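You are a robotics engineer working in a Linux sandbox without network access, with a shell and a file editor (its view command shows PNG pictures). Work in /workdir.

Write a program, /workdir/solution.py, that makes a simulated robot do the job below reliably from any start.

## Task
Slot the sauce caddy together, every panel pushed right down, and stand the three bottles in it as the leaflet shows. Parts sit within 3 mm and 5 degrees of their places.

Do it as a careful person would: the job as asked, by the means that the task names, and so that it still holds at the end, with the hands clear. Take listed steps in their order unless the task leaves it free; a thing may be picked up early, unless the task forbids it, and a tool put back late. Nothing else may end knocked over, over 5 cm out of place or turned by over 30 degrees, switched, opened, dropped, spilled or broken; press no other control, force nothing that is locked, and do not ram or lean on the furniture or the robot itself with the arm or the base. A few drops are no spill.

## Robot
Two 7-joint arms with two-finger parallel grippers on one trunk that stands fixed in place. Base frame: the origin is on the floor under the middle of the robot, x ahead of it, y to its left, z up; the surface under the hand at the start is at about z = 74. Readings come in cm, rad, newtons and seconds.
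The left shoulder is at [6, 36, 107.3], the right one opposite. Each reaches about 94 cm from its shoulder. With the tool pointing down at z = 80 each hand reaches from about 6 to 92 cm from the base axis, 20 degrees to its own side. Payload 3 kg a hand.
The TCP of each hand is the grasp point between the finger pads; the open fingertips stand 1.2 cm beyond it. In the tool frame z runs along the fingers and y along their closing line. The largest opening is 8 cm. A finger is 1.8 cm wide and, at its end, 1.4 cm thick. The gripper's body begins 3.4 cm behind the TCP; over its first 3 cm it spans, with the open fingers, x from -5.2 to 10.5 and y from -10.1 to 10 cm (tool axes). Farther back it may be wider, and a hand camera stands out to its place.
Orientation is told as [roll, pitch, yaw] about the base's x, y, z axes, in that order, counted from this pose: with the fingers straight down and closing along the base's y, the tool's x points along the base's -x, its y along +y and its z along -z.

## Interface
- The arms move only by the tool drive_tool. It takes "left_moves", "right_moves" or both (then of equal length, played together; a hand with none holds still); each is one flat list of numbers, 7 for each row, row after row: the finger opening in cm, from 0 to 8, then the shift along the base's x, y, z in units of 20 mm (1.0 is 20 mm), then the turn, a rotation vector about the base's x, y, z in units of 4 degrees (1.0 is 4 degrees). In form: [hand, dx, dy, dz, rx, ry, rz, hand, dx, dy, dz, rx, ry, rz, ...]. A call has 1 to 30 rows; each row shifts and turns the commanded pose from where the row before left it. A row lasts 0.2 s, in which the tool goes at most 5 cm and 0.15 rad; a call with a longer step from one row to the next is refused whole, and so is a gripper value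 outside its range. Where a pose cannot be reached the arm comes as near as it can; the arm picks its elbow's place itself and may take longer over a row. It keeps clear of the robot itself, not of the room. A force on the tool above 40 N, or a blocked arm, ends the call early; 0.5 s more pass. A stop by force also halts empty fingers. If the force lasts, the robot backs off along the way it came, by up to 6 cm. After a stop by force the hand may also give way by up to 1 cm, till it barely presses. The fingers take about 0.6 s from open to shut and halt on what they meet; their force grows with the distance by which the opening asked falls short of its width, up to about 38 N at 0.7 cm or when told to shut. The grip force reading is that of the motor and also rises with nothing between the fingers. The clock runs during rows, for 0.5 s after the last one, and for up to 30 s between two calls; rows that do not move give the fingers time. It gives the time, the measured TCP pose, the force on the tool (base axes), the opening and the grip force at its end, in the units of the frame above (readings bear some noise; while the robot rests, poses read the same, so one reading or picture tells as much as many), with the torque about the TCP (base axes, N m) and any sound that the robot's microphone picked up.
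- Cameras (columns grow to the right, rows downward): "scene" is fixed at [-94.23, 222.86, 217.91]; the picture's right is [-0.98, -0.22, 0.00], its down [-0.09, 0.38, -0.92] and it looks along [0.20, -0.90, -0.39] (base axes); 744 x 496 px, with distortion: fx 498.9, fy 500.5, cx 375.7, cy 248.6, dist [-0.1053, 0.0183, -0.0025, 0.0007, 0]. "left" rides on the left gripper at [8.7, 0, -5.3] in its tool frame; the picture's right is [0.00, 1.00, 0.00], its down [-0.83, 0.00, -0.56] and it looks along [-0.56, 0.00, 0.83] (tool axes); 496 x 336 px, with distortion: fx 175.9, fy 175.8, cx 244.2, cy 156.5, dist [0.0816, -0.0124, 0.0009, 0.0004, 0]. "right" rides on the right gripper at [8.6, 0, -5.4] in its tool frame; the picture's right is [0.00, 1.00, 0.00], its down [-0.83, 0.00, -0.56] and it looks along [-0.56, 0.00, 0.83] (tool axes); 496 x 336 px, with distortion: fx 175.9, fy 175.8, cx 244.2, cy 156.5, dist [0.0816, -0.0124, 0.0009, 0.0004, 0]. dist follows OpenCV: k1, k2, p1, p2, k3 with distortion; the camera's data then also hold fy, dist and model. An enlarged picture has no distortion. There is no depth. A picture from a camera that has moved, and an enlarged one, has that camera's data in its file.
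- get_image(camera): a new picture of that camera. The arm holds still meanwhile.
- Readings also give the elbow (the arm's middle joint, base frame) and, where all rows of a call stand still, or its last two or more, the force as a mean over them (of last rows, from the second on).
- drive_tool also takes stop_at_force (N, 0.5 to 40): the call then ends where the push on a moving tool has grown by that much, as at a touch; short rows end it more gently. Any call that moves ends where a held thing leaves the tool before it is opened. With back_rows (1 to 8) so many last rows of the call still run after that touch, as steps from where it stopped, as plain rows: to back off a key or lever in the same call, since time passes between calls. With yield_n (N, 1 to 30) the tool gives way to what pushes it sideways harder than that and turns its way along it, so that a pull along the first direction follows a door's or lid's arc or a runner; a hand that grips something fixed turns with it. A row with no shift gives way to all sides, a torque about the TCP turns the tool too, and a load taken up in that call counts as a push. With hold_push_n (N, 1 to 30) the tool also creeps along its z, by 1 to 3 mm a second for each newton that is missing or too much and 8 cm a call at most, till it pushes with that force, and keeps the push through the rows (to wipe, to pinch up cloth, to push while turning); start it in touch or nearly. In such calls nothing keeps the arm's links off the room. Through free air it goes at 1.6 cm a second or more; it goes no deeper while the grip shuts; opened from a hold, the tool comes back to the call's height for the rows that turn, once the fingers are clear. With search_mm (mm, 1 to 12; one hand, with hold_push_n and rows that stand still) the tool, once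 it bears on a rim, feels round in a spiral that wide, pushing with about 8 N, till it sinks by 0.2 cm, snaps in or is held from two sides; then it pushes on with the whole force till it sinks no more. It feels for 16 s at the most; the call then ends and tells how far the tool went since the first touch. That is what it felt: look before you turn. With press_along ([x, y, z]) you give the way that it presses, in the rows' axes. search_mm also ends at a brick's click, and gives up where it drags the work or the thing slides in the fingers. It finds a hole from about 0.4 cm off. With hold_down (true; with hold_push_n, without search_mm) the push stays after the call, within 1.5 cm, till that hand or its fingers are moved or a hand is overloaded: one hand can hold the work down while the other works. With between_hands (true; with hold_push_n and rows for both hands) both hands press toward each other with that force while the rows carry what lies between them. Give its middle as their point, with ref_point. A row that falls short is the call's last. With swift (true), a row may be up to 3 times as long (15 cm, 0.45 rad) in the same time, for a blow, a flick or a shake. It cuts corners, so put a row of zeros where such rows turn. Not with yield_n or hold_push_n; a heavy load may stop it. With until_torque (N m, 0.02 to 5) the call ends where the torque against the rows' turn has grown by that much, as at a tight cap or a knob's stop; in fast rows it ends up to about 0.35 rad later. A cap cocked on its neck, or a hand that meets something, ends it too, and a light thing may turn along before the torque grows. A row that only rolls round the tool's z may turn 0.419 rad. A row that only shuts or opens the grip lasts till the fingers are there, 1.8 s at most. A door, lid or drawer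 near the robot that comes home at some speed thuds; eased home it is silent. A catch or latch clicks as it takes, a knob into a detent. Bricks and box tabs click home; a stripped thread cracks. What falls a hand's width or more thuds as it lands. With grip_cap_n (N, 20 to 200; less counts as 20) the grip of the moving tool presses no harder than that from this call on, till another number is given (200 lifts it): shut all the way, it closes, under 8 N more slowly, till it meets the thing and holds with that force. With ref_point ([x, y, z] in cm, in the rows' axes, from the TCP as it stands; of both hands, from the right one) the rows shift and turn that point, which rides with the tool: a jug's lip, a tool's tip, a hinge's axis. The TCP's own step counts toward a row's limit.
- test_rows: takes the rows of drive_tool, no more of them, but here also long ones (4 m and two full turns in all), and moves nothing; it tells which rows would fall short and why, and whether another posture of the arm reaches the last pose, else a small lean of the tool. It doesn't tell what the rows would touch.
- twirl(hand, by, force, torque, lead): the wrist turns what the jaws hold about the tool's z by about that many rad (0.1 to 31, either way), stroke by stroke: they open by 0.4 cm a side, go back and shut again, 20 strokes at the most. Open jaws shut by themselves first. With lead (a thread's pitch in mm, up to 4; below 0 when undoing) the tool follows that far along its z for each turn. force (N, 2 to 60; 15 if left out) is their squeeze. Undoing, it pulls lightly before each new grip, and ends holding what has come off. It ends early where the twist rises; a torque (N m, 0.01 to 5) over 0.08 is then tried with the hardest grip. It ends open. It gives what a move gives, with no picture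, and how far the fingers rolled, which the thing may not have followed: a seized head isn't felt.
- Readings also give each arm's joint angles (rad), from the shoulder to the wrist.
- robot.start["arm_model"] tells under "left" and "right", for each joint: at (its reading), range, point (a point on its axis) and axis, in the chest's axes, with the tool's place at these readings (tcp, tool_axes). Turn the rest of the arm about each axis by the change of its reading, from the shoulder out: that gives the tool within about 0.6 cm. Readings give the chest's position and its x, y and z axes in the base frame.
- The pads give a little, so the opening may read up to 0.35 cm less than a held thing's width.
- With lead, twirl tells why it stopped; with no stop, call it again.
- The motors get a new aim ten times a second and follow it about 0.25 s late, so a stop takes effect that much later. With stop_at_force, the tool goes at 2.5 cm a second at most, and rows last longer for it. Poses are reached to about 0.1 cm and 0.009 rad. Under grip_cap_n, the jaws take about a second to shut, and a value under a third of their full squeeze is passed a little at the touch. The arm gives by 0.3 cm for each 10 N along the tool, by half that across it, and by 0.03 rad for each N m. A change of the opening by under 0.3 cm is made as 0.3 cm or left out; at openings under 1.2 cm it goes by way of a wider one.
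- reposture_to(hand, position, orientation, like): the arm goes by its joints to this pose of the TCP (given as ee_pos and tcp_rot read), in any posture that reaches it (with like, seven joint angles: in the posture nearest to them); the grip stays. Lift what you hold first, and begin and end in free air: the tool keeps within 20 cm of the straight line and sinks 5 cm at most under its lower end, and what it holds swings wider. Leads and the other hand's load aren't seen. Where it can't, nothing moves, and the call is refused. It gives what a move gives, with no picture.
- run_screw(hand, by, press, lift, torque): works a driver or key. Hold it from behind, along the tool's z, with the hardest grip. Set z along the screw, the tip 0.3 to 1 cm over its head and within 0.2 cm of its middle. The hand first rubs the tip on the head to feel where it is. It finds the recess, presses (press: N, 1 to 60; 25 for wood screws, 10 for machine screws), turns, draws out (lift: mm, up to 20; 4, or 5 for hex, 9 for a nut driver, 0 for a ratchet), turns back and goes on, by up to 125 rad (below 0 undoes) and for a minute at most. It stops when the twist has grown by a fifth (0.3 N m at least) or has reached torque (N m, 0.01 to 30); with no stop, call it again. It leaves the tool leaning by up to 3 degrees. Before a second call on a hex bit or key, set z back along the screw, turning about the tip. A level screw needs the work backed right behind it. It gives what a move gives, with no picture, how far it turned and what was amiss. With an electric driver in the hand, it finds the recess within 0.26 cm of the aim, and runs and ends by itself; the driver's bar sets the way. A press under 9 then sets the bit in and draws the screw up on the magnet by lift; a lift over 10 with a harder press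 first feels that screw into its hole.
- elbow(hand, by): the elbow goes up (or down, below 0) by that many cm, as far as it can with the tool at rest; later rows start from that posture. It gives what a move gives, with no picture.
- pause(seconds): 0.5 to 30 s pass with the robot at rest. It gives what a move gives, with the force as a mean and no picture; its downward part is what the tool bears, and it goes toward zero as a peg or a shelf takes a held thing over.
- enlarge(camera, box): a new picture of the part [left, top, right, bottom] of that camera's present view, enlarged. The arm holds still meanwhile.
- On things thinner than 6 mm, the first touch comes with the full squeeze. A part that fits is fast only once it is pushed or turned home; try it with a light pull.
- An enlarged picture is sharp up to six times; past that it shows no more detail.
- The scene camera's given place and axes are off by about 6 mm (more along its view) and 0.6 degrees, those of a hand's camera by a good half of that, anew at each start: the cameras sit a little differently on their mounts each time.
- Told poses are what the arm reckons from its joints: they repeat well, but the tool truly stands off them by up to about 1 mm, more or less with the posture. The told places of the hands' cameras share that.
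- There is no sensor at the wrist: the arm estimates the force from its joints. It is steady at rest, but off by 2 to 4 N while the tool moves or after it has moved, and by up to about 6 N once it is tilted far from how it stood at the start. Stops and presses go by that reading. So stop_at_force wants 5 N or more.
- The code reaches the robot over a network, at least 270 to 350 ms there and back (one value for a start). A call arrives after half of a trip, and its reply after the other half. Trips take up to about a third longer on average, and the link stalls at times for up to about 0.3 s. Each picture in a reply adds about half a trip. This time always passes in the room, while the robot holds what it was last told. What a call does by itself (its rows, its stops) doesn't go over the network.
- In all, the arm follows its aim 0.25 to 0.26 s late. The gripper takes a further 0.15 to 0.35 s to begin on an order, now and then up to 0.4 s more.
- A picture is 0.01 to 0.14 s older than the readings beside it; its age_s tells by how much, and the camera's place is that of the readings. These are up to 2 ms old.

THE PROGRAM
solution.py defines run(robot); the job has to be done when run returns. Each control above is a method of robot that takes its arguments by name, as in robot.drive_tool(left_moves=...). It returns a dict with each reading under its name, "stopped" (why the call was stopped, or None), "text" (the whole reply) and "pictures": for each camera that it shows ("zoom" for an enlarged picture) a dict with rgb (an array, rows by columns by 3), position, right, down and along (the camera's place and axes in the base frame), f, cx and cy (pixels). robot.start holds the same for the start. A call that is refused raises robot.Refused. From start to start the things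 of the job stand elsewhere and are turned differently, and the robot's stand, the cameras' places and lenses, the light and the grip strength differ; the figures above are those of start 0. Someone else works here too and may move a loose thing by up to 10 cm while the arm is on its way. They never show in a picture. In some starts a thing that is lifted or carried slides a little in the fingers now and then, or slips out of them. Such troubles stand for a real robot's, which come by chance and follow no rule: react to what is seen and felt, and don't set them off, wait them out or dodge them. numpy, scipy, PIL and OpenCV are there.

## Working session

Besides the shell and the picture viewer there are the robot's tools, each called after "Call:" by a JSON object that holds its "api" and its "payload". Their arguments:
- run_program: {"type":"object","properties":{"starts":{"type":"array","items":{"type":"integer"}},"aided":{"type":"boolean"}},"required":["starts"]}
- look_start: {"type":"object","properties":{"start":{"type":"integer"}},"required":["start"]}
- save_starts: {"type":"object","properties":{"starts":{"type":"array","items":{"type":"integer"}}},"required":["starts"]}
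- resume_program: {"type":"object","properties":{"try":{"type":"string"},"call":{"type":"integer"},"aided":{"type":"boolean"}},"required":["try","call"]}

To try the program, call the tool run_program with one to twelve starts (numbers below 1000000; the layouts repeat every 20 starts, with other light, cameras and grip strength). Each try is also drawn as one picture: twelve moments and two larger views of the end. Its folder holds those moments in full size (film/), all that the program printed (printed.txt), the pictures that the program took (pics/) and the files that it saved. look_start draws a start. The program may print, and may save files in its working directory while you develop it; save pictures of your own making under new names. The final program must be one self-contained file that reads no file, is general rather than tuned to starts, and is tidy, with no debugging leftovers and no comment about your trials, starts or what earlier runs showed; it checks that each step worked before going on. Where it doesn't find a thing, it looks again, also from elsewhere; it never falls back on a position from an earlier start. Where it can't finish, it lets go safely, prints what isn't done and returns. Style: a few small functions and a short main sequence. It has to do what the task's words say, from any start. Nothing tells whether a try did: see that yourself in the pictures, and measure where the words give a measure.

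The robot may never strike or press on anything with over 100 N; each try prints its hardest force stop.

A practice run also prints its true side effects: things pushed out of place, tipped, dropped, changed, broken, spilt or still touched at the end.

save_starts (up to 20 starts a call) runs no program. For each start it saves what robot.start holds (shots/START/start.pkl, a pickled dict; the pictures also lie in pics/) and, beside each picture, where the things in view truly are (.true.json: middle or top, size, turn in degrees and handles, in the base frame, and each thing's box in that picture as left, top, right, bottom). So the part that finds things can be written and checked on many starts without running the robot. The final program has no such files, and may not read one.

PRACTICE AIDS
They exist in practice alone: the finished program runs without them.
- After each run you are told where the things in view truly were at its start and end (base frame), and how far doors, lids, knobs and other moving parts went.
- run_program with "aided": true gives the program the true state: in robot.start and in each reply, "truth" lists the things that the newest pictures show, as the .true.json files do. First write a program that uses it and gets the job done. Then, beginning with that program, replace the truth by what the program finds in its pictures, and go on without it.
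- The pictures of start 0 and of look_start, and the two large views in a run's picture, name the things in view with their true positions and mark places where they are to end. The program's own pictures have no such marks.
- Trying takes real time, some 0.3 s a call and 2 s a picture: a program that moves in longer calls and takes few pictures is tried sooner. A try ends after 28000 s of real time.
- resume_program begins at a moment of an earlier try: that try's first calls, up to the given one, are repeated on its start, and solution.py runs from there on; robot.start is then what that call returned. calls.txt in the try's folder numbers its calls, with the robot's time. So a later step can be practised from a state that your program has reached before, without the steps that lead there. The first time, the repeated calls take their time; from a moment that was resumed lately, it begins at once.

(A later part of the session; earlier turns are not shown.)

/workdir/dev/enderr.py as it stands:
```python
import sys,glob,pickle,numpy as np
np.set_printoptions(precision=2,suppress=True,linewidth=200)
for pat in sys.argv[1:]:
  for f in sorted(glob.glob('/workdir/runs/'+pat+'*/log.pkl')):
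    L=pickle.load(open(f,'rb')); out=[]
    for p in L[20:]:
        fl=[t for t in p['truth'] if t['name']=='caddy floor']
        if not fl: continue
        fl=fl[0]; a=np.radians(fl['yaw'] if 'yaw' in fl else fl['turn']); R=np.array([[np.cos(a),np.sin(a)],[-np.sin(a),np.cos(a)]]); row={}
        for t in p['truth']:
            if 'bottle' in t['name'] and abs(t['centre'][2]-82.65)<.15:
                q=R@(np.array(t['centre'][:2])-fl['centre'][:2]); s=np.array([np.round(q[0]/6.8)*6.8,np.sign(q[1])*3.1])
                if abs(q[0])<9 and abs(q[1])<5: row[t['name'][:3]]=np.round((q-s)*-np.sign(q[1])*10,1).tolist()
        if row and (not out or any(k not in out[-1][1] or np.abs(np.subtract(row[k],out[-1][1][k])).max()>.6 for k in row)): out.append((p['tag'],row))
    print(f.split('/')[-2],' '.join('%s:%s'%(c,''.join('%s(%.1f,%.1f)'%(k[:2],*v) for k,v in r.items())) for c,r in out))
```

```bash
cd /workdir && cat src/c_arm.py src/d_bench.py
```

```text
# ---------------------------------------------------------------- the arms

class Trouble(Exception):
    """A step did not work."""


class Arm:
    """One arm: where it was told to go, where it is, what it holds, and its camera."""

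    FOLDED, STRETCHED = 23.0, 72.5

    def __init__(self, robot, side):
        self.robot, self.side, self.outward = robot, side, 1 if side == "left" else -1
        self.shoulder = np.add(robot.start["chest position"], (6, 36 * self.outward, 0))
        self.note(robot.start)
        self.aim, self.opening = self.measured, 8.0
        self.part = self.held = self.span = None
        self.camera_error, self.mounts, self.wood = np.eye(4), [], np.array([0.2, -0.28])

    @property
    def mount(self):
        return pose(*np.median(self.mounts, axis=0))

    def note(self, reply):
        self.measured = pose(*reply[self.side + "_ee_pos"], *np.degrees(reply[self.side + "_tcp_rot"])[::-1])
        self.width, self.joints = reply[self.side + "_grip_width"], reply[self.side + "_joint angles"]

    def holds(self):
        return self.part is not None and abs(self.width - self.span) < 0.35

    def stretch(self, hand):
        """How far the wrist has to be from the shoulder for this pose of the hand."""
        x, y, z = apply(inv(hand), [self.shoulder])[0]
        return np.hypot(np.hypot(x, y) - 8.8, z - 20.7)

    def bend(self, hand):
        """How far the wrist is bent down from the forearm's line for this pose, with the elbow up."""
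        up = hand[:3, 2]
        flange = hand[:3, 3] + 20.7 * up - self.shoulder
        out = unit(flange * (1, 1, 0))
        wrist = flange - 8.8 * unit(np.cross(np.cross((0, 0, 1), out), up))
        inner = np.arccos(np.clip((wrist @ wrist + 39.3 ** 2 - 32.7 ** 2) / (2 * 39.3 * norm(wrist)), -1, 1))
        return np.degrees(np.arctan2(up[2], -up @ out) + np.arcsin(unit(wrist)[2]) - inner) - 12

    def wound_up(self):
        return abs(self.joints[2]) > 0.9

    def unwind(self):
        """Bring the elbow back to the top, with the hand staying where it is."""
        x, y, z, *angles = six(self.aim)
        try:
            self.note(self.robot.reposture_to(hand=self.side, position=[x, y, z], like=[0, -0.5, 0, 2.4, 0, 1, 0],
                                              orientation=np.radians(angles[::-1]).tolist()))
        except self.robot.Refused as refusal:
            print(f"The {self.side} arm keeps its posture: {refusal}")
        self.aim = self.measured

    def values(self, hand):
        """The pose as six numbers, with its yaw in the wrist's range."""
        values, middle = six(hand), -60 * self.outward
        values[3] = (values[3] - middle + 180) % 360 - 180 + middle
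        return values

    def way(self, goals, step, turn):
        """Poses that lead through the goals in steps and turns of at most that size."""
        stops = [self.values(T) for T in goals]
        way = stops[:1]
        for a, b in zip(stops, stops[1:]):
            count = max(1, norm(b[:3] - a[:3]) / step, np.abs(b[3:] - a[3:]).sum() / turn)
            way += list(np.linspace(a, b, int(np.ceil(count)) + 1)[1:])
        return poses(np.array(way))

    def rows(self, goals, step, turn):
        """The rows that lead from the present aim through the goals."""
        way = self.way((self.aim, *goals), step, turn)
        turns = Rotation.from_matrix(way[1:, :3, :3] @ inv(way[:-1, :3, :3])).as_rotvec(degrees=True)
        return np.c_[np.full(len(turns), self.opening), np.diff(way[:, :3, 3], axis=0) / 2, turns / 4]

    def reaches(self, *goals):
        reply = self.robot.test_rows(**{self.side + "_moves": self.rows(goals, 40, 60).ravel().tolist()})
        return "every row is in reach" in reply

    def drive(self, *goals, step=3.5, **options):
        """Go through the goals, and tell whether nothing stopped the hand."""
        rows = self.rows(goals, step, 8)
        for first in range(0, len(rows), 30):
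            reply = self.robot.drive_tool(**{self.side + "_moves": rows[first:first + 30].ravel().tolist()}, **options)
            self.note(reply)
            if reply["stopped"]:
                self.aim = self.measured
                return False
        self.aim = goals[-1]
        return True

    def go(self, *goals, **options):
        """Go through free air, and make up for an end that falls wide, for as long as that helps."""
        misses = [np.inf] * 2
        for _ in range(40):
            if not self.drive(*goals, **options):
                raise Trouble(f"the {self.side} hand was stopped on its way")
            shift, turn = apart(self.measured, goals[-1])
            misses.append(max(shift / 0.2, turn / 0.7))
            if misses[-1] < 1:
                return
            self.aim, goals = self.measured, goals[-1:]
            if misses[-1] > misses[-3] - 0.7:
                break
        if shift > 1.5 or turn > 4:
            raise Trouble(f"the {self.side} hand does not get where it should")

    def feel(self, goal, force, step):
        """Go toward the goal till the hand bears on something; returns the way that is left."""
        self.drive(goal, step=step, stop_at_force=force)
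        return apart(self.measured, goal)[0]

    def lower(self, height, force):
        """Go straight down, slowly at the end, till the hand bears on something or is at the height.

        Returns how far above the height it stays.
        """
        drops = self.aim[2, 3] - height - np.linspace(1.2, 0, 8)
        self.drive(*[raised(self.aim, -max(0, drop)) for drop in drops], step=0.4, stop_at_force=force)
        return self.measured[2, 3] - height

    def above(self, hand, height):
        """This pose, raised if need be till the hand and what it holds are above the height."""
        points = [HAND_CORNERS, FINGERTIPS] + ([apply(self.held, self.part.points)] if self.part else [])
        return raised(hand, max(0, height - apply(hand, np.vstack(points))[:, 2].min()))

    def crossing(self, goal, height):
        """The two ends of a way from here to the goal that keeps above the height."""
        ends = [self.above(T, height) for T in (self.aim, goal)]
        sag = max(self.above(T, height)[2, 3] - T[2, 3] for T in self.way(ends, 10, 10))
        return [raised(T, sag) for T in ends]

    def travel(self, goal, height):
        """Go up to the height, across, and down to the goal."""
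        self.go(*self.crossing(goal, height), goal)

    def grip(self, opening):
        self.opening = opening
        self.drive(*[self.aim] * 4)

    def release(self):
        """Open the fingers a little and draw them back."""
        self.grip(min(8, self.width + 1.2))
        self.part = None
        self.go(self.aim @ pose(z=4), step=1.5)

    def look(self):
        view = View(self.robot.get_image(camera=self.side)["pictures"][self.side], self)
        self.mounts.append(six(inv(self.measured) @ view.told))
        return view


# ---------------------------------------------------------------- what stands where

MATCH, SURE_MATCH = 0.5, 0.62  # shares of a thing's edges that the pictures have to show
PATIENCE = 12  # setbacks with one part before the job is given up

# How each shape stands: its height over the table, the heights of its telling sections, and the turns to try.
STANDS = {FLOOR: (0.7, [1.39], range(-90, 90, 3)),
          CROSS: (2.0, [7.2], range(-90, 90, 3)),
          RAIL: (0.9, [6.45], range(0, 180, 2)),
          HANDLE: (0.9, [6.45, 14.05], range(0, 180, 2)),
          BOTTLE: (0.7, [4, 7, 10, 12], [0])}

# Places to look from: ahead of a point, outward of it, height over the table, yaw and pitch.
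OVER_MIDDLE = [[(0, 14, 32, 0, 5), (4, 0, 32, 0, 5)], [(-5, -8, 30, 0, 0), (12, 4, 34, 0, 10)]]
OVER_SIDE = [[(-12, 22, 30, 0, 0), (-10, 36, 30, 0, 0), (2, 32, 32, 0, 5)],
             [(6, 45, 32, 0, 10), (6, 18, 32, 0, 10), (-14, 30, 28, 0, 10)]]
ROUND_FLOOR = [(-10, -2, 22, 15, -18), (1, 0, 24, -45, 15), (0, 4, 22, -90, 0), (-4, -8, 22, 0, 0), (-4, 10, 22, 0, 0)]
ROUND_SPOT = [(-10, -12, 22, 15, -10), (-12, 0, 22, 0, -10), (-10, 12, 22, -15, -10),
              (4, 12, 24, -45, 15), (4, 0, 26, 0, 20), (4, -12, 24, 30, 15)]

# Where to look for a lost part, counted from where it was last, and how well it has to match there.
HUNT = [(0, 0, SURE_MATCH), (0, 18, SURE_MATCH), (0, -18, SURE_MATCH), (-14, 0, SURE_MATCH), (14, 0, SURE_MATCH),
        (0, 0, MATCH), (0, 38, MATCH), (0, -38, MATCH)]


class Part:
    """A part of the kit: what it looks like, where it is and where on the floor it belongs."""

    def __init__(self, name, shape, tint, side, seat):
        self.name, self.shape, self.tint, self.side, self.seat = name, shape, tint, side, seat
        self.points = shape.filling(0.6)
        self.symmetries = [pose(yaw=turn) for turn in range(0, 360, 15 if shape is BOTTLE else 180)]
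        self.width = 3.9 if shape is BOTTLE else 0.6
        self.short = 1.2 if shape is RAIL else 0  # the fingers must let go this far above the seat
        self.pose = self.stood = self.lost_at = self.lookout = None
        self.placed = self.done = False
        self.setbacks, self.delays, self.offers, self.drags = 0, 0, 0, []

    def middle(self):
        return apply(self.pose, [self.shape.middle])[0]

    def lose(self, T):
        """Note that the part is no longer at this pose."""
        self.pose, self.placed, self.lost_at = None, False, apply(T, [self.shape.middle])[0, :2]


def kit():
    """The parts in the leaflet's order, with their seats in the floor's frame."""
    z = FLOOR_THICKNESS / 2
    return [*[Part("divider panel", CROSS, (0, 0.02), "left", pose(x, 0, z, 90)) for x in (3.4, -3.4)],
            *[Part("end panel", CROSS, (0.29, 0.04), "left", pose(x, 0, z, 90)) for x in (10.2, -10.2)],
            Part("handle panel", HANDLE, (0, 0.03), "right", pose(0, 0, z)),
            *[Part("side rail", RAIL, (-0.19, 0.28), "right", pose(0, y, z)) for y in (6.2, -6.2)],
            Part("ketchup bottle", BOTTLE, (0.67, 0.21), "left", pose(-6.8, -3.1, z)),
            Part("mustard bottle", BOTTLE, (0.07, -0.3), "left", pose(0, -3.1, z)),
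            Part("mayonnaise bottle", BOTTLE, (-0.09, 0.18), "left", pose(6.8, -3.1, z))]


def upright(T):
    return T[2, 2] > 0.99999


def match(views, part, T, solids):
    """Fit a resting part near T; returns how well edges and tint bear it out, and its pose."""
    middle = apply(T, [part.shape.middle])[0]
    if upright(T):
        spread, frame = (1, 1, 0.6 * (part.shape is BOTTLE), 3, 0, 0), pose(*middle)
    else:
        spread, frame = (0.6, 0.6, 0.8, 4, 4, 8), T @ pose(*part.shape.middle)
    T, share = fit(views, part.shape, T, spread, solids, frame)
    seen = tints(views, part.shape, T, solids)
    return share * min(1, likeness(seen, part.tint).mean() / 0.4) if len(seen) else 0, T


class Bench:
    """All that is known of the table and the things on it."""

    def __init__(self, robot):
        self.arms = {side: Arm(robot, side) for side in ("left", "right")}
        self.parts, self.floor, self.table = kit(), pose(yaw=-90), 74.0
        self.leaflet, self.racks, self.tried, self.caddy_lost = [], [], [], False

    @property
    def safe(self):
        """The height from which on nothing stands in the way."""
        return self.table + 17.5

    def extent(self):
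        """The least and the greatest x and y between which a part is taken to be safe on the table."""
        points = Group(self.racks + [(FLOOR, self.floor)]).filling(5)[:, :2]
        return points.min(0) + (4, -10), points.max(0) + (6, 10)

    def other(self, arm):
        return self.arms["left" if arm.side == "right" else "right"]

    def holder(self, part):
        return next((arm for arm in self.arms.values() if arm.part is part), None)

    def looker(self, point):
        """The arm to look at a point with: the nearer one, unless a held part blocks its view."""
        return min(self.arms.values(), key=lambda arm: (bool(arm.part), norm(point - arm.shoulder[:2])))

    def loose(self):
        return [p for p in self.parts if p.pose is not None and not p.placed]

    def missing(self):
        return [p for p in self.parts if p.pose is None and not p.placed and not self.holder(p)]

    def caddy(self):
        return Group([(FLOOR, np.eye(4))] + [(p.shape, p.seat) for p in self.parts if p.placed])

    def solids(self, but=None):
        """The caddy and all loose parts but one."""
        return [(self.caddy(), self.floor)] + [(p.shape, p.pose) for p in self.loose() if p is not but]

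    def obstacles(self, but=None):
        """Points on all things but one."""
        return Group(self.solids(but) + self.leaflet + self.racks).filling(0.6)

    def park(self, arm):
        """Take an arm to its own side, and unwind it there if need be."""
        parked = pose(44, 50 * arm.outward, self.table + 34)
        if apart(arm.aim, parked)[0] > 1:
            arm.travel(parked, self.safe)
        if arm.wound_up():
            arm.unwind()

    def use(self, arm):
        """Get the other arm out of this one's way, and this one ready to move."""
        self.park(self.other(arm))
        if arm.wound_up() and not arm.part:
            self.park(arm)
        return arm

    def look_from(self, arm, places, around):
        """Pictures from places around a point, each moved in till the arm gets there with room to spare."""
        views = []
        for ahead, outward, height, yaw, pitch in places:
            hand = pose(around[0] + ahead, around[1] + outward * arm.outward, self.table + height, yaw * arm.outward, pitch)
            hand = arm.above(hand, self.safe)
            for share in np.arange(0, 1, 0.04):
                T = pose(*share * ((48, 20 * arm.outward) - hand[:2, 3])) @ hand
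                room = clearance(self.leaflet, apply(T, np.r_[HAND_CORNERS, FINGERTIPS]))
                easy = room > 4 and abs(T[1, 3]) < 52 and arm.FOLDED < arm.stretch(T) < arm.STRETCHED - 4.5
                if easy and self.use(arm).reaches(T):
                    arm.travel(T, self.safe)
                    break
            views.append(arm.look())
        return views

    def find_caddy(self, arm):
        """Search the table for the floor with all that is on it so far, most closely near where it was."""
        (height, levels, turns), caddy = STANDS[FLOOR], self.caddy()
        levels = np.add(levels + [FLOOR_THICKNESS + PANEL_HEIGHT - 0.4] * (len(caddy.solids) > 1), self.table)
        turns, last = np.add(turns, six(self.floor)[3]), self.floor[:2, 3]  # it stays the same way round
        areas = [(turns, (32, -30), (85, 30))] + [(turns[15:-15], last - 15, last + 15)] * self.caddy_lost
        for places in OVER_MIDDLE:
            views, found = self.look_from(arm, places, (47, 0)), [self.floor]
            for area in areas:
                found += candidates(views, caddy, pose(z=self.table + height), levels, (0, 0), *area)
            T, share = max((fit(views, caddy, T, (0.8, 0.8, 0.6, 3, 0, 0)) for T in found), key=lambda f: f[1])
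            dbg("find_caddy", T, share)  #dbg
            if share > MATCH:
                self.floor, self.caddy_lost = T, False
                return
        raise Trouble("the caddy's floor is not to be seen")

    def sight_caddy(self, views, solids=()):
        """Measure the caddy near where it stood, and tell whether it is there."""
        T, share = fit(views, self.caddy(), self.floor, (0.8, 0.8, 0.05, 3, 0, 0), [*self.solids()[1:], *solids])
        dbg("  floor", T, share)  #dbg
        if share > MATCH:
            self.floor = T
        return share > MATCH

    def calibrate(self, arm):
        """Look at the floor from all sides to learn how the arm's camera sits and shows colours."""
        for _ in range(3):
            self.find_caddy(arm)
            views = self.look_from(arm, ROUND_FLOOR, self.floor[:2, 3])
            self.floor = calibrate(arm, views, self.floor)
            shares = [fit([view], FLOOR, self.floor, [0.01] * 6)[1] for view in views]
            dbg("calibrated", arm.camera_error, self.floor, np.array(shares))  #dbg
            if min(shares) > MATCH:
                arm.wood = arm.wood + np.median(tints(views, FLOOR, self.floor), axis=0)
                self.table = self.floor[2, 3] - FLOOR_THICKNESS / 2
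                return views
            arm.camera_error = np.eye(4)
        raise Trouble(f"the {arm.side} camera's views of the floor do not agree")

    def find_leaflet(self, views):
        """Note where the leaflet stands, near where it stood or else behind the floor, to keep off it."""
        if any(fit(views, LEAFLET, T, [0.2] * 6, self.solids())[1] > SURE_MATCH for _, T in self.leaflet):
            return
        x, y = self.floor[:2, 3]
        guesses = [T for _, T in self.leaflet] or [pose(x + ahead, y + aside, self.table + 0.3, -90, 0, -29.5)
                                                   for ahead in (15, 21, 27) for aside in (-12, -4, 4, 12)]
        T, share = max((fit(views, LEAFLET, T, (4, 5, 0.1, 12, 0, 0), self.solids(), pose(*T[:3, 3]))
                        for T in guesses), key=lambda f: f[1])
        dbg("leaflet", T, share)  #dbg
        if share > SURE_MATCH:
            self.leaflet = [(LEAFLET, T)]

    def standing(self, views, part, middle, reach):
        """The likeliest poses of a part that stands upright within reach of the middle."""
        height, levels, turns = STANDS[part.shape]
        return candidates(views, part.shape, pose(z=self.table + height), np.add(levels, self.table), part.tint,
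                          turns, np.subtract(middle, reach), np.add(middle, reach))

    def vacant(self, part, T):
        """Whether the part would be neither within another at this pose nor close by one of its own tint."""
        core = apply(raised(T, 0.7), 0.7 * part.points + 0.3 * part.shape.middle)
        things = [(FLOOR, self.floor, (0, 0))] + [(p.shape, p.pose, p.tint) for p in self.loose()]
        things += [(p.shape, self.floor @ p.seat, p.tint) for p in self.parts if p.placed]
        taken = [distance([(shape, at)], core) < 0.5 * (likeness(np.array(tint), part.tint) > 0.5)
                 for shape, at, tint in things]
        return np.any(taken, axis=0).mean() < 0.2

    def identify(self, views, part, guesses, least):
        """Take the guess that the views bear out best, if it is in a place that no other part takes up."""
        seat, solids = self.floor @ part.seat, self.solids()
        found = sorted((match(views, part, T, solids) for T in guesses), key=lambda f: -f[0])
        for share, T in found:
            offset = min(np.abs(apply(T @ S, part.points) - apply(seat, part.points)).max() for S in part.symmetries)
            seated = offset < 0.6 + part.short
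            if share > least and (seated or self.vacant(part, T)):
                dbg("search", part.name, T, share, seated, np.array([f[0] for f in found[:5]]), true(part, T))  #dbg
                part.pose, part.placed = T, seated and part.shape is not BOTTLE
                return
        dbg("search", part.name, "NOT FOUND", np.array([f[0] for f in found[:5]]))  #dbg

    def survey(self, arm):
        """Find the parts that stand ready on this arm's side of the floor, and their racks."""
        wanted, (x, y) = [p for p in self.parts if p.side == arm.side], self.floor[:2, 3]
        for part in wanted:
            part.lost_at = np.array([x, y + 28 * arm.outward])
        for places in OVER_SIDE:
            if any(part.pose is None for part in wanted):
                views = self.look_from(arm, places, (x, y))
                for part in wanted:
                    if part.pose is None:
                        guesses = self.standing(views, part, (x, y + 25 * arm.outward), (30, 40))
                        self.identify(views, part, guesses, MATCH)
        for part in wanted:
            if part.pose is not None and upright(part.pose):
                part.stood = part.pose
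                if part.shape in RACKS:  # a board's longer side points away from the robot
                    rack, T = RACKS[part.shape], raised(part.pose, self.table + BOARD_THICKNESS - part.pose[2, 3])
                    self.racks.append((rack, max((T @ S for S in part.symmetries), key=lambda T: apply(T, rack.filling(5))[:, 0].mean())))

    def review(self, views, but=None):
        """Measure anew the loose parts that the views show well, and note those that have gone."""
        for part in self.loose():
            points = apply(part.pose, part.points[::7])
            near = [v for v in views if norm(points - v.camera[:3, 3], axis=1).max() < 42]
            shown = [v for v in near if v.sees(points, self.solids(part)).mean() > 0.5]
            if shown and part is not but:
                share, T = match(shown, part, part.pose, self.solids(part))
                dbg("  review", part.name, len(shown), share, apart(T, part.pose)[0])  #dbg
                if share < MATCH - 0.15:
                    part.lose(part.pose)
                elif len(shown) > 1:
                    part.pose = T

    def hunt(self, part):
        """Look for a lost part from all sides where it was last, then farther and farther off."""
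        for *shift, least in HUNT:
            middle = part.lost_at + shift
            views = self.look_from(self.looker(middle), ROUND_SPOT, middle)
            self.sight_caddy(views)
            self.review(views)
            self.find_leaflet(views)
            fallen = toppled if part.shape is BOTTLE else tumbled
            guesses = fallen(views, part, self.solids() + self.leaflet, np.r_[middle, self.table])
            guesses += self.standing(views, part, middle, 22) + [raised(self.floor @ part.seat, by) for by in (0, 1)]
            self.identify(views, part, guesses, least)
            if part.pose is not None:
                return
        part.setbacks += PATIENCE // 3
        raise Trouble(f"the {part.name} is not to be seen")
```

View /workdir/runs/042_start98/film.png

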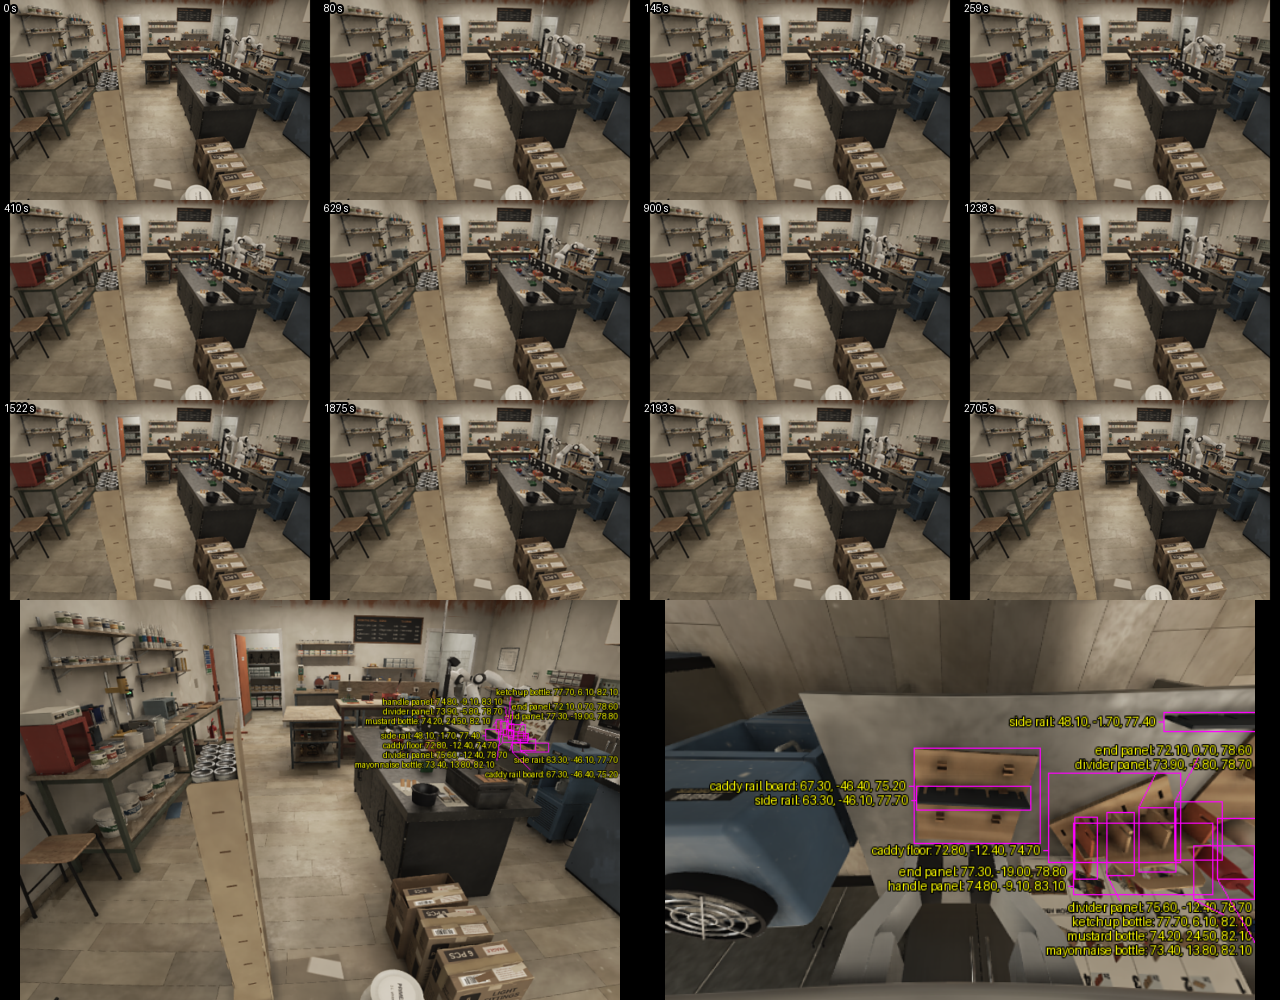

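```bash
cd /workdir && grep -n "  pic " runs/042_start98/log.txt | awk -F'|' '{print $0}' | grep -E "^[0-9]+:(299|310|312|317|320|325|327|330)\|" | cut -c1-120; cat dev/mont.py | head -30
```

```text
387:299|686   pic 69 right
404:310|710   pic 70 right
408:312|712   pic 71 right
414:317|720   pic 72 right
420:320|727   pic 73 right
import sys,pickle,cv2,numpy as np
def mont(ims,cols,scale=1.0,out='/tmp/a.png',labels=None):
    ims=[cv2.resize(i,None,fx=scale,fy=scale,interpolation=cv2.INTER_CUBIC if scale>1 else cv2.INTER_AREA) for i in ims]
    H=max(i.shape[0] for i in ims);W=max(i.shape[1] for i in ims)
    rows=(len(ims)+cols-1)//cols
    M=np.zeros((rows*H,cols*W,3),np.uint8)
    for k,i in enumerate(ims):
        r,c=divmod(k,cols); M[r*H:r*H+i.shape[0],c*W:c*W+i.shape[1]]=i
        if labels: cv2.putText(M,str(labels[k]),(c*W+3,r*H+14),cv2.FONT_HERSHEY_SIMPLEX,.45,(0,255,0),1)
    cv2.imwrite(out,M[:,:,::-1])
if __name__=='__main__':
    L=pickle.load(open(sys.argv[1],'rb'))
    idx=eval(sys.argv[2]) if len(sys.argv)>2 and sys.argv[2]!='-' else range(len(L))
    cols=int(sys.argv[3]) if len(sys.argv)>3 else 3
    sc=float(sys.argv[4]) if len(sys.argv)>4 else 1
    mont([L[i]['rgb'] for i in idx],cols,sc,labels=['%d %s'%(i,L[i].get('tag','')) for i in idx])
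```

```bash
cd /workdir && cat src/e_plan.py; cat /tmp/be.py; python3 /tmp/be.py 042; python3 dev/enderr.py 042
```

```text
# ---------------------------------------------------------------- choosing a grip

Grip = namedtuple("Grip", "pose width dislike")  # pose: that of the hand in the part's frame

# Where a panel that lies on its side can be pinched by two edges: x, z, the turn of the closing
# line from the panel's z, and the width there.
PINCHES = {CROSS: [(0, 2.8, 0, 5.6), (3.1, 2.25, 0, 6.7), (5.5, 2.8, 0, 5.6), (6.8, 2.8, 0, 5.6), (3.1, -1.15, 90, 2.4)],
           RAIL: [(x, 2.8, 0, 5.6) for x in (0, 1.5, 5.5, 8)],
           HANDLE: [(8.9, 2.8, 0, 5.6), (0, 12.25, 0, 1.95), (2, 12.25, 0, 1.95)]}
# How far the fingertips pass the lower of the two edges, and how far the closing line is askew of the panel.
BITES = [(1.1, 0), (0.55, 0), (0.55, -10), (0.55, 10)]
# Where it can be taken by its faces: x, z and the turn of the hand from straight above the panel.
FACES = {CROSS: [(6.6, 1.4, 90), (5.5, 1.0, 135), (0, 1.0, 130), (6.9, 4.6, 60), (6.6, 4.3, 30)],
         RAIL: [(10.9, 4.2, 90), (10.9, 4.2, 45), (6.8, 1.0, 130), (0, 4.6, 0), (5, 4.6, 0), (0, 1.0, 130)],
         HANDLE: [(10.9, 4.2, 90), (6.8, 1.0, 130), (5.2, 9.5, 70), (0, 1.0, 130)]}


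def seat_grips(part):
    """The grips with which a part can go to its place."""
    offsets, height, leans = {BOTTLE: ([0], CAP_GRIP, [0, -15, -30]),
                              CROSS: ([0, -2, 2, -3.1, 3.1, -4.4, 4.4], 4.3, [0, -12, 12, -30, 30]),
                              HANDLE: ([-2.6], 12.2, [0, -15, -30]),
                              RAIL: ([-8.3], 4.7, [-15, -30])}[part.shape]
    return [Grip(pose(x, 0, height, pitch=lean), part.width, abs(x) / 6) for x in offsets for lean in leans]


def fallen_grips(part):
    """The grips by which a part that lies or leans can be taken up."""
    if part.shape is BOTTLE:
        return ([Grip(pose(z=CAP_GRIP - 0.15, pitch=lean), part.width, 0) for lean in (-45, -55, -35, 60)]
                + [Grip(pose(z=11.3, pitch=lean) @ pose(z=0.5), part.width, 3) for lean in (-75, -90, -110, 90)]
                + [Grip(pose(z=z, pitch=lean) @ pose(z=0.5), 4.8, 2) for z in (2, 5) for lean in (-90, 90)])
    grips = [Grip(pose(x, 0, z, 0, turn) @ pose(yaw=flip), part.width, x / 4)
             for x, z, turn in FACES[part.shape] for flip in (0, 180)]
    for (x, z, turn, width), side, flip, lean, (bite, skew) in itertools.product(
            PINCHES[part.shape], (1, -1), (0, 180), (0, -20, 20, -40, 40), BITES):
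        (cos_lean, cos_skew), (sin_lean, sin_skew) = (np.abs(f(np.radians([lean, skew]))) for f in (np.cos, np.sin))
        height = 1.2 * cos_lean + sin_lean - bite - width / 2 * sin_skew
        hand = pose(side * x, 0, z, 0, turn, 90 + skew) @ pose(0, 0, height, flip, lean)
        grips.append(Grip(hand, width * cos_skew + part.width * sin_skew, x / 3 + 1.1 - bite + abs(skew) / 10))
    return grips


def opening(grip):
    return min(8, grip.width + (2 if grip.width < 1 else 1.3))


def crowding(bench, hand, opened, points):
    """How close the hand comes to the points and the table on its way in, as a cost."""
    lowest = apply(hand, HAND_CORNERS)[:, 2].min()
    tips = apply(backed(hand, 0.45), FINGERTIPS * (1, opened / 10 + 0.1, 1))
    if lowest < bench.table + 0.4 or tips[:, 2].min() < bench.table:
        return np.inf
    offsets = np.abs(points[:, :2] - hand[:2, 3]).max(1)
    by_fingers = points[(offsets < opened / 2 + 6) & (points[:, 2] > tips[:, 2].min() - 1.5)]
    slack = clearance([solid for by in (0.45, 2, 4) for solid in fingers(backed(hand, by), opened)], by_fingers)
    if slack < 0.02:
        return np.inf
    by_body = points[(offsets < 24) & (points[:, 2] > lowest - 2)]
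    room = min(clearance([solid for by in (0, 3, 6) for solid in body(backed(hand, by))], by_body), lowest - bench.table)
    return np.inf if room < 0.4 else 4 * max(0, 2 - room) ** 2 + 8 * max(0, 0.5 - slack) ** 2


def strain(bench, arm, hand, opened, points):
    """How awkward a pose of the hand is: twisted, stretched, leaning or close to things."""
    x, y, _, yaw, pitch, roll = arm.values(hand)
    twist = yaw - np.degrees(np.arctan2(y - arm.shoulder[1], x - arm.shoulder[0])) + 25 * arm.outward
    stretch = max(arm.stretch(hand), arm.stretch(arm.above(hand, bench.safe + 1)))
    if hand[2, 2] < 0.42 or abs(twist) > 160 or not arm.FOLDED < stretch < arm.STRETCHED or arm.bend(hand) < -12:
        return np.inf
    awkward = (twist / 100) ** 2 + (pitch / 25) ** 2 + (roll / 20) ** 2 + (max(0, stretch - 60) / 8) ** 2
    near_limits = max(0, stretch - 68.5) ** 2 + (max(0, 10 - arm.bend(hand)) / 8) ** 2
    return awkward + near_limits + crowding(bench, hand, opened, points)


def ways_round(part):
    return [pose(yaw=turn) for turn in range(0, 360, 90 if part.shape is BOTTLE else 180)]


def seats(bench, part):
    """The poses, one for each way round, in which a part may sit in its place."""
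    return [bench.floor @ part.seat @ S for S in ways_round(part)]


def best_target(bench, arm, part, hold, targets, points):
    """The target that suits an arm best which holds the part at the pose hold, and its cost."""
    return cheapest((strain(bench, arm, raised(T @ hold, part.short), part.width + 1.2, points), T) for T in targets)


def takes(bench, arm, part):
    """The grips that an arm may take a part over with, disliked by how they suit its seat."""
    points, grips = bench.obstacles(part), []
    for grip in seat_grips(part):
        cost = min(30, best_target(bench, arm, part, grip.pose, seats(bench, part), points)[0])
        grips += [Grip(S @ grip.pose, grip.width, grip.dislike + cost) for S in ways_round(part)]
    return grips


def meetings(bench, giver, hold, grips):
    """For each grip of the other hand, the cost of a hand-over and the part's pose for it.

    The two hands meet over the table's middle, each leaning to its own side by the same angle.
    """
    hand = Group(body(hold) + fingers(hold, 5.6)).filling(1.0)
    for grip in grips:
        a, b = hold[:3, 2], grip.pose[:3, 2]
        if norm(a - b) > 0.95:
            up, side = unit(a + b), unit(a - b) * giver.outward
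            T = pose(48, 0, bench.safe + 10)
            T[:3, :3] = np.cross(side, up), side, up
            T = T @ pose(*-(hold[:3, 3] + grip.pose[:3, 3]) / 2)
            cost = grip.dislike + strain(bench, giver, T @ hold, 0, hand[:0])
            if cost < np.inf:
                yield cost + strain(bench, bench.other(giver), T @ grip.pose, opening(grip), apply(T, hand)), T, grip


def plan(bench, part, grips, onward, points):
    """Choose an arm and one of the grips; onward tells the cost and the part's pose of what follows."""
    picks, options, others = [], [], bench.obstacles(part)
    others = others[norm(others - part.middle(), axis=1) < 18]
    for arm, grip in itertools.product(bench.arms.values(), grips):
        for S in part.symmetries:
            hand = part.pose @ S @ grip.pose
            tried = sum(norm((hand - T)[:3, 3]) < 1.2 and apart(hand, T)[1] < 10 for T in bench.tried)
            dislike = grip.dislike + (arm.side != part.side) + 6 * max(0, tried - upright(part.pose))
            cost = dislike + strain(bench, arm, hand, opening(grip), points)
            shuts = cost < np.inf and clearance(fingers(backed(hand, 0.45), grip.width + 0.2), others) > -0.1
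            if shuts and (tried < 2 or upright(part.pose)):
                picks.append((cost, arm, grip, S))
    sequels = {}
    for cost, arm, grip, S in sorted(picks, key=lambda pick: pick[0]):
        if (arm, id(grip)) not in sequels and sum(sequel[0] < np.inf for sequel in sequels.values()) < 60:
            sequels[arm, id(grip)] = onward(arm, grip.pose)
        more, target = sequels.get((arm, id(grip)), (np.inf, None))[:2]
        if more < np.inf:
            options.append((cost + more, arm, grip, part.pose @ S, target))
    for cost, arm, grip, source, target in sorted(options, key=lambda option: option[0])[:15]:
        if bench.use(arm).reaches(*[T for end in (source, target) for T in (arm.above(end @ grip.pose, bench.safe), end @ grip.pose)]):
            part.pose = source
            dbg("plan", part.name, arm.side, cost, "grip", grip.pose, "pick", source @ grip.pose, "place", target @ grip.pose, len(picks), len(options))  #dbg
            return arm, grip, target
    return None


def plan_move(bench, part, grips, targets):
    """A way for one hand to take the part to one of the targets, or None."""
    points = bench.obstacles(part)
    return plan(bench, part, grips, lambda arm, hold: best_target(bench, arm, part, hold, targets, points), points)


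def plan_hand_over(bench, part):
    """A way for one hand to take a part up and pass it to the other, or None."""
    grips = {arm: takes(bench, bench.other(arm), part) for arm in bench.arms.values()}

    def onward(arm, hold):
        return cheapest(meetings(bench, arm, hold, grips[arm]))

    return (plan(bench, part, seat_grips(part), onward, bench.obstacles(part))
            or plan(bench, part, fallen_grips(part), onward, bench.obstacles()))


def spots_aside(bench, arm):
    """Poses of a hand for laying down what it holds, the roomiest and handiest first."""
    points, options = bench.obstacles(), []
    hand, axis = pose(yaw=six(arm.aim)[3]), (arm.aim @ arm.held)[:3, 2]
    if axis[2] > 0.7 and arm.span == arm.part.width:  # what is held nearly upright is to stand, not to topple
        hand[:3, :3] = (turning(axis, (0, 0, 1)) @ arm.aim)[:3, :3]
    things = cKDTree(points[:, :2])
    for x, y, turn in itertools.product(*map(np.arange, *bench.extent(), (3, 3)), range(0, 360, 45)):
        down = arm.above(pose(x, y, 0, turn) @ hand, bench.table)
        room = things.query(apply(down @ arm.held, arm.part.points[::5])[:, :2])[0].min()
        if room > 0.5:
            options.append((strain(bench, arm, raised(down, 1), arm.span + 1.2, points) - 2 * min(room, 7), down))
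    return [down for cost, down in sorted(options, key=lambda option: option[0])[:15] if cost < np.inf]


def slope(part):
    """The level vector along which a fallen panel rises, as long as its rise for each cm."""
    normal = part.pose[:3, 1] * np.sign(part.pose[2, 1])
    return -normal * (1, 1, 0) / max(normal[2], 0.3) * (part.shape is not BOTTLE)


def free_run(bench, part, way):
    """How many cm a fallen part can slide that way without jamming or going astray."""
    fixed, own, extent = bench.solids(part) + bench.racks, apply(part.pose, part.points), bench.extent()
    climb, leaflet = max(0.15, way @ slope(part)), [(LEAFLET_STAND, T) for _, T in bench.leaflet]

    def margins(by):
        points = own + by * way
        middle = points[:, :2].mean(0)
        return np.array([clearance(fixed, points + (0, 0, min(3, by * climb))), clearance(leaflet, points),
                         -norm(middle - np.clip(middle, *extent))])

    least = np.clip(margins(0) - 0.05, (-0.5, -np.inf, -np.inf), (-0.2, 2, 0))
    most = 16 if own[:, 2].min() < bench.table + 0.45 else 3  # a board under the part may come along
    return next((by for by in range(most) if np.any(margins(by + 1) < least)), most)


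def drag_shifts(bench, part):
    """The shifts that are open to a fallen part, each with a cost for how it can be gripped after."""
    points, flat = bench.obstacles(part), part.pose
    tall = cKDTree(points[points[:, 2] > bench.table + 2])
    if norm(slope(part)) > 0.3:
        flat = pose(*part.pose[:2, 3], bench.table + 1, six(flat)[3], 0, 90 * np.sign(flat[2, 1]))
    hands = [(flat @ S @ grip.pose, opening(grip)) for grip in fallen_grips(part) for S in ways_round(part)]
    hands = [(T, opened) for T, opened in hands if T[2, 2] > 0.8 and abs(T[2, 1]) < 0.15][::4]
    for turn in six(flat)[3] + np.arange(0, 360, 22.5):
        way = pose(yaw=turn)[:3, 0]
        free, repeats = free_run(bench, part, way), sum(abs(way @ earlier) > 0.9 for earlier in part.drags)
        for length in (length for length in (3, 6, 10, 16) if length <= free):
            shift = pose(*length * way)
            ease = min([30] + [strain(bench, arm, shift @ T, opened, points)
                               for T, opened in hands for arm in bench.arms.values()])
            room = np.minimum(tall.query(apply(shift @ flat, part.points))[0], 8)
            yield ease + length / 4 + 8 * repeats - 2 * room.mean() + 15 * (room.min() < 0.5), length * way


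def drag_spots(part, shift):
    """Where a fingertip may take hold of a fallen part to shift it so, each with a cost."""
    if part.shape is BOTTLE:  # behind its crest, as it rolls
        across = unit(np.cross(part.pose[:3, 2], (0, 0, 1)))
        spots = apply(part.pose, [(0, 0, z) for z in (2.5, 5.5, 8.5)]) + (0, 0, 2.4) - across * (across @ unit(shift))
        return zip((3, 0, 3), spots)
    spots = apply(part.pose, list(itertools.product((-5, -1.6, 1.6, 5), [0], (0.7, 2.8, 4.9)))) + (0, 0, 0.3)
    offsets = spots - spots.mean(0)
    return zip(norm(np.cross(offsets, unit(shift)), axis=1) - offsets @ (0.1 * unit(shift) + 3 * slope(part)), spots)


def plan_drag(bench, part, leans=(0,)):
    """An arm, where to put its shut fingers on a fallen part, and how to shift that; or None."""
    points, with_part, options = bench.obstacles(part), bench.obstacles(), []
    for cost, shift in sorted(drag_shifts(bench, part), key=lambda option: option[0])[:8]:
        dbg("    shift", cost, shift)  #dbg
        for (dislike, spot), arm, turn, lean in itertools.product(
                drag_spots(part, shift), bench.arms.values(), range(0, 360, 30), leans):
            hand = pose(*spot, turn, lean) @ pose(z=1.2)
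            more = strain(bench, arm, raised(hand, 1.5), 0, with_part)
            if more < np.inf:
                move = shift - (0, 0, (spot[2] - bench.table - 1.3) * (norm(slope(part)) > 0.3))
                more += max(strain(bench, arm, pose(*share * move) @ raised(hand, 0.7), 0, points) for share in (0.5, 1))
                options.append((cost + dislike + more / 2, (arm, hand, move)))
    way = cheapest(option for option in options if option[0] < np.inf)[1]
    return way if way or any(leans) else plan_drag(bench, part, (-30, 30))


def plan_shove(bench, part):
    """An arm, where to put its shut fingers behind the foot of a leaning panel, and how to push that; or None."""
    rise, points, options = slope(part), bench.obstacles(), []
    if 0.25 < norm(rise) < 1.5 and len(part.drags) < 2:
        rim, middle = apply(part.pose, part.shape.solid(part.shape.square_sides(1.0)[0], 0)), part.middle()
        uphill, ground = unit(rise), rim[:, 2].min() - 0.25
        for foot, arm, turn in itertools.product(rim[rim[:, 2] < ground + 1], bench.arms.values(), (0, 180)):
            hand = pose(*(foot - 1.6 * uphill)[:2], ground + 1.2, np.degrees(np.arctan2(*uphill[1::-1])) + turn)
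            cost = abs(np.cross(foot - middle, uphill)[2]) + strain(bench, arm, raised(hand, 0.2), 0, points)
            options.append((cost, (arm, hand, uphill * np.clip(1.8 / norm(rise) - 1, 1.3, 2.6))))
    return cheapest(option for option in options if option[0] < np.inf)[1]


import sys,glob,pickle,re,numpy as np
np.set_printoptions(precision=2,suppress=True,linewidth=200)
E=[]
for pat in sys.argv[1:]:
  for f in sorted(glob.glob('/workdir/runs/'+pat+'*/log.txt')):
    L=None
    for l in open(f):
        m=re.search(r'  pic (\d+)',l)
        if m: pic=int(m[1])
        m=re.search(r'=====\s(.*)',l)
        if m: name=m[1].strip()
        m=re.search(r'\d   bottle \[([^\]]*)\] (\S+)',l)
        if m:
            L=L or pickle.load(open(f[:-3]+'pkl','rb')); p=L[pic]; est=np.array(m[1].split(),float)[:2]
            fl=[t for t in p['truth'] if t['name']=='caddy floor']; bt=[t for t in p['truth'] if t['name']==name]
            if not fl or not bt or float(m[2])<.5: continue
            F=p['state']['floor']; R=F[:2,:2].T; q=R@(np.array(bt[0]['centre'][:2])-fl[0]['centre'][:2])
            h=p['hand']; rot=np.degrees(p['st'][h+'_tcp_rot']); a=np.radians(rot[2]); H=np.array([[np.cos(a),np.sin(a)],[-np.sin(a),np.cos(a)]])
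            e=H@R.T@(est-q); E.append([*e,*(est-q),rot[1],np.hypot(*(q-[np.round(q[0]/6.8)*6.8,-3.1])),np.hypot(*(est-[np.round(q[0]/6.8)*6.8,-3.1]))])
E=np.array(E); print(len(E),'hand frame mean',E[:,:2].mean(0),'sd',E[:,:2].std(0),'floor frame mean',E[:,2:4].mean(0),'sd',E[:,2:4].std(0))
for lo,hi in ((-5,5),(-20,-5),(-40,-20)):
    s=E[(E[:,4]>lo)&(E[:,4]<=hi)]; print(lo,hi,len(s),s[:,:4].mean(0),s[:,:4].std(0))
ok=E[E[:,6]<.2]; print('accepted',len(ok),'true off sorted',np.sort(ok[:,5])[-10:])
30 hand frame mean [-0.03 -0.01] sd [0.06 0.03] floor frame mean [ 0.02 -0.02] sd [0.03 0.06]
-5 5 16 [-0.01 -0.02  0.03 -0.  ] [0.04 0.04 0.03 0.05]
-20 -5 13 [-0.05 -0.01  0.01 -0.05] [0.07 0.02 0.02 0.07]
-40 -20 1 [ 0.02 -0.04  0.04  0.02] [0. 0. 0. 0.]
accepted 27 true off sorted [0.18 0.18 0.2  0.2  0.2  0.2  0.21 0.21 0.23 0.24]
042_start80 c476:ke(0.1,-1.5) c543:ke(0.1,-1.5)mu(0.0,-2.0) c566:ke(0.1,-1.5)mu(0.0,-2.0)ma(0.4,-0.5)
042_start83 c367:ke(0.0,0.0) c423:ke(0.0,0.0)mu(-0.0,0.0) c471:ke(0.0,0.0)mu(-0.0,0.0)ma(-1.0,0.0)
042_start86 c388:ke(-1.5,1.2) c411:ke(-1.5,1.2)mu(-1.5,1.0) c426:ke(-1.5,1.2)mu(-4.5,4.1) c447:ke(-1.5,1.2)mu(-4.5,4.1)ma(3.5,1.7) c472:ke(-1.5,1.2)mu(-4.5,4.1)ma(-0.5,-0.2) c505:ke(-1.5,1.2)mu(-0.6,-2.0)ma(-0.5,-0.2)
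042_start93 c409:ke(-1.6,2.3) c462:ke(-1.6,2.3)mu(0.6,-0.0) c485:ke(-1.6,2.3)mu(0.6,-0.0)ma(-0.2,-1.5)
042_start96 c344:ke(-1.1,0.8) c421:ke(-1.1,0.8)mu(1.1,-1.2) c444:ke(-1.1,0.8)mu(1.1,-1.2)ma(-0.8,3.2) c469:ke(-1.1,0.8)mu(1.1,-1.2)ma(-0.5,1.2)
042_start98 
```

```bash
cd /workdir && python3 dev/mont.py runs/042_start98/log.pkl "[69,71,72,73,74,76]" 3 1
```

```text
(no output)
```

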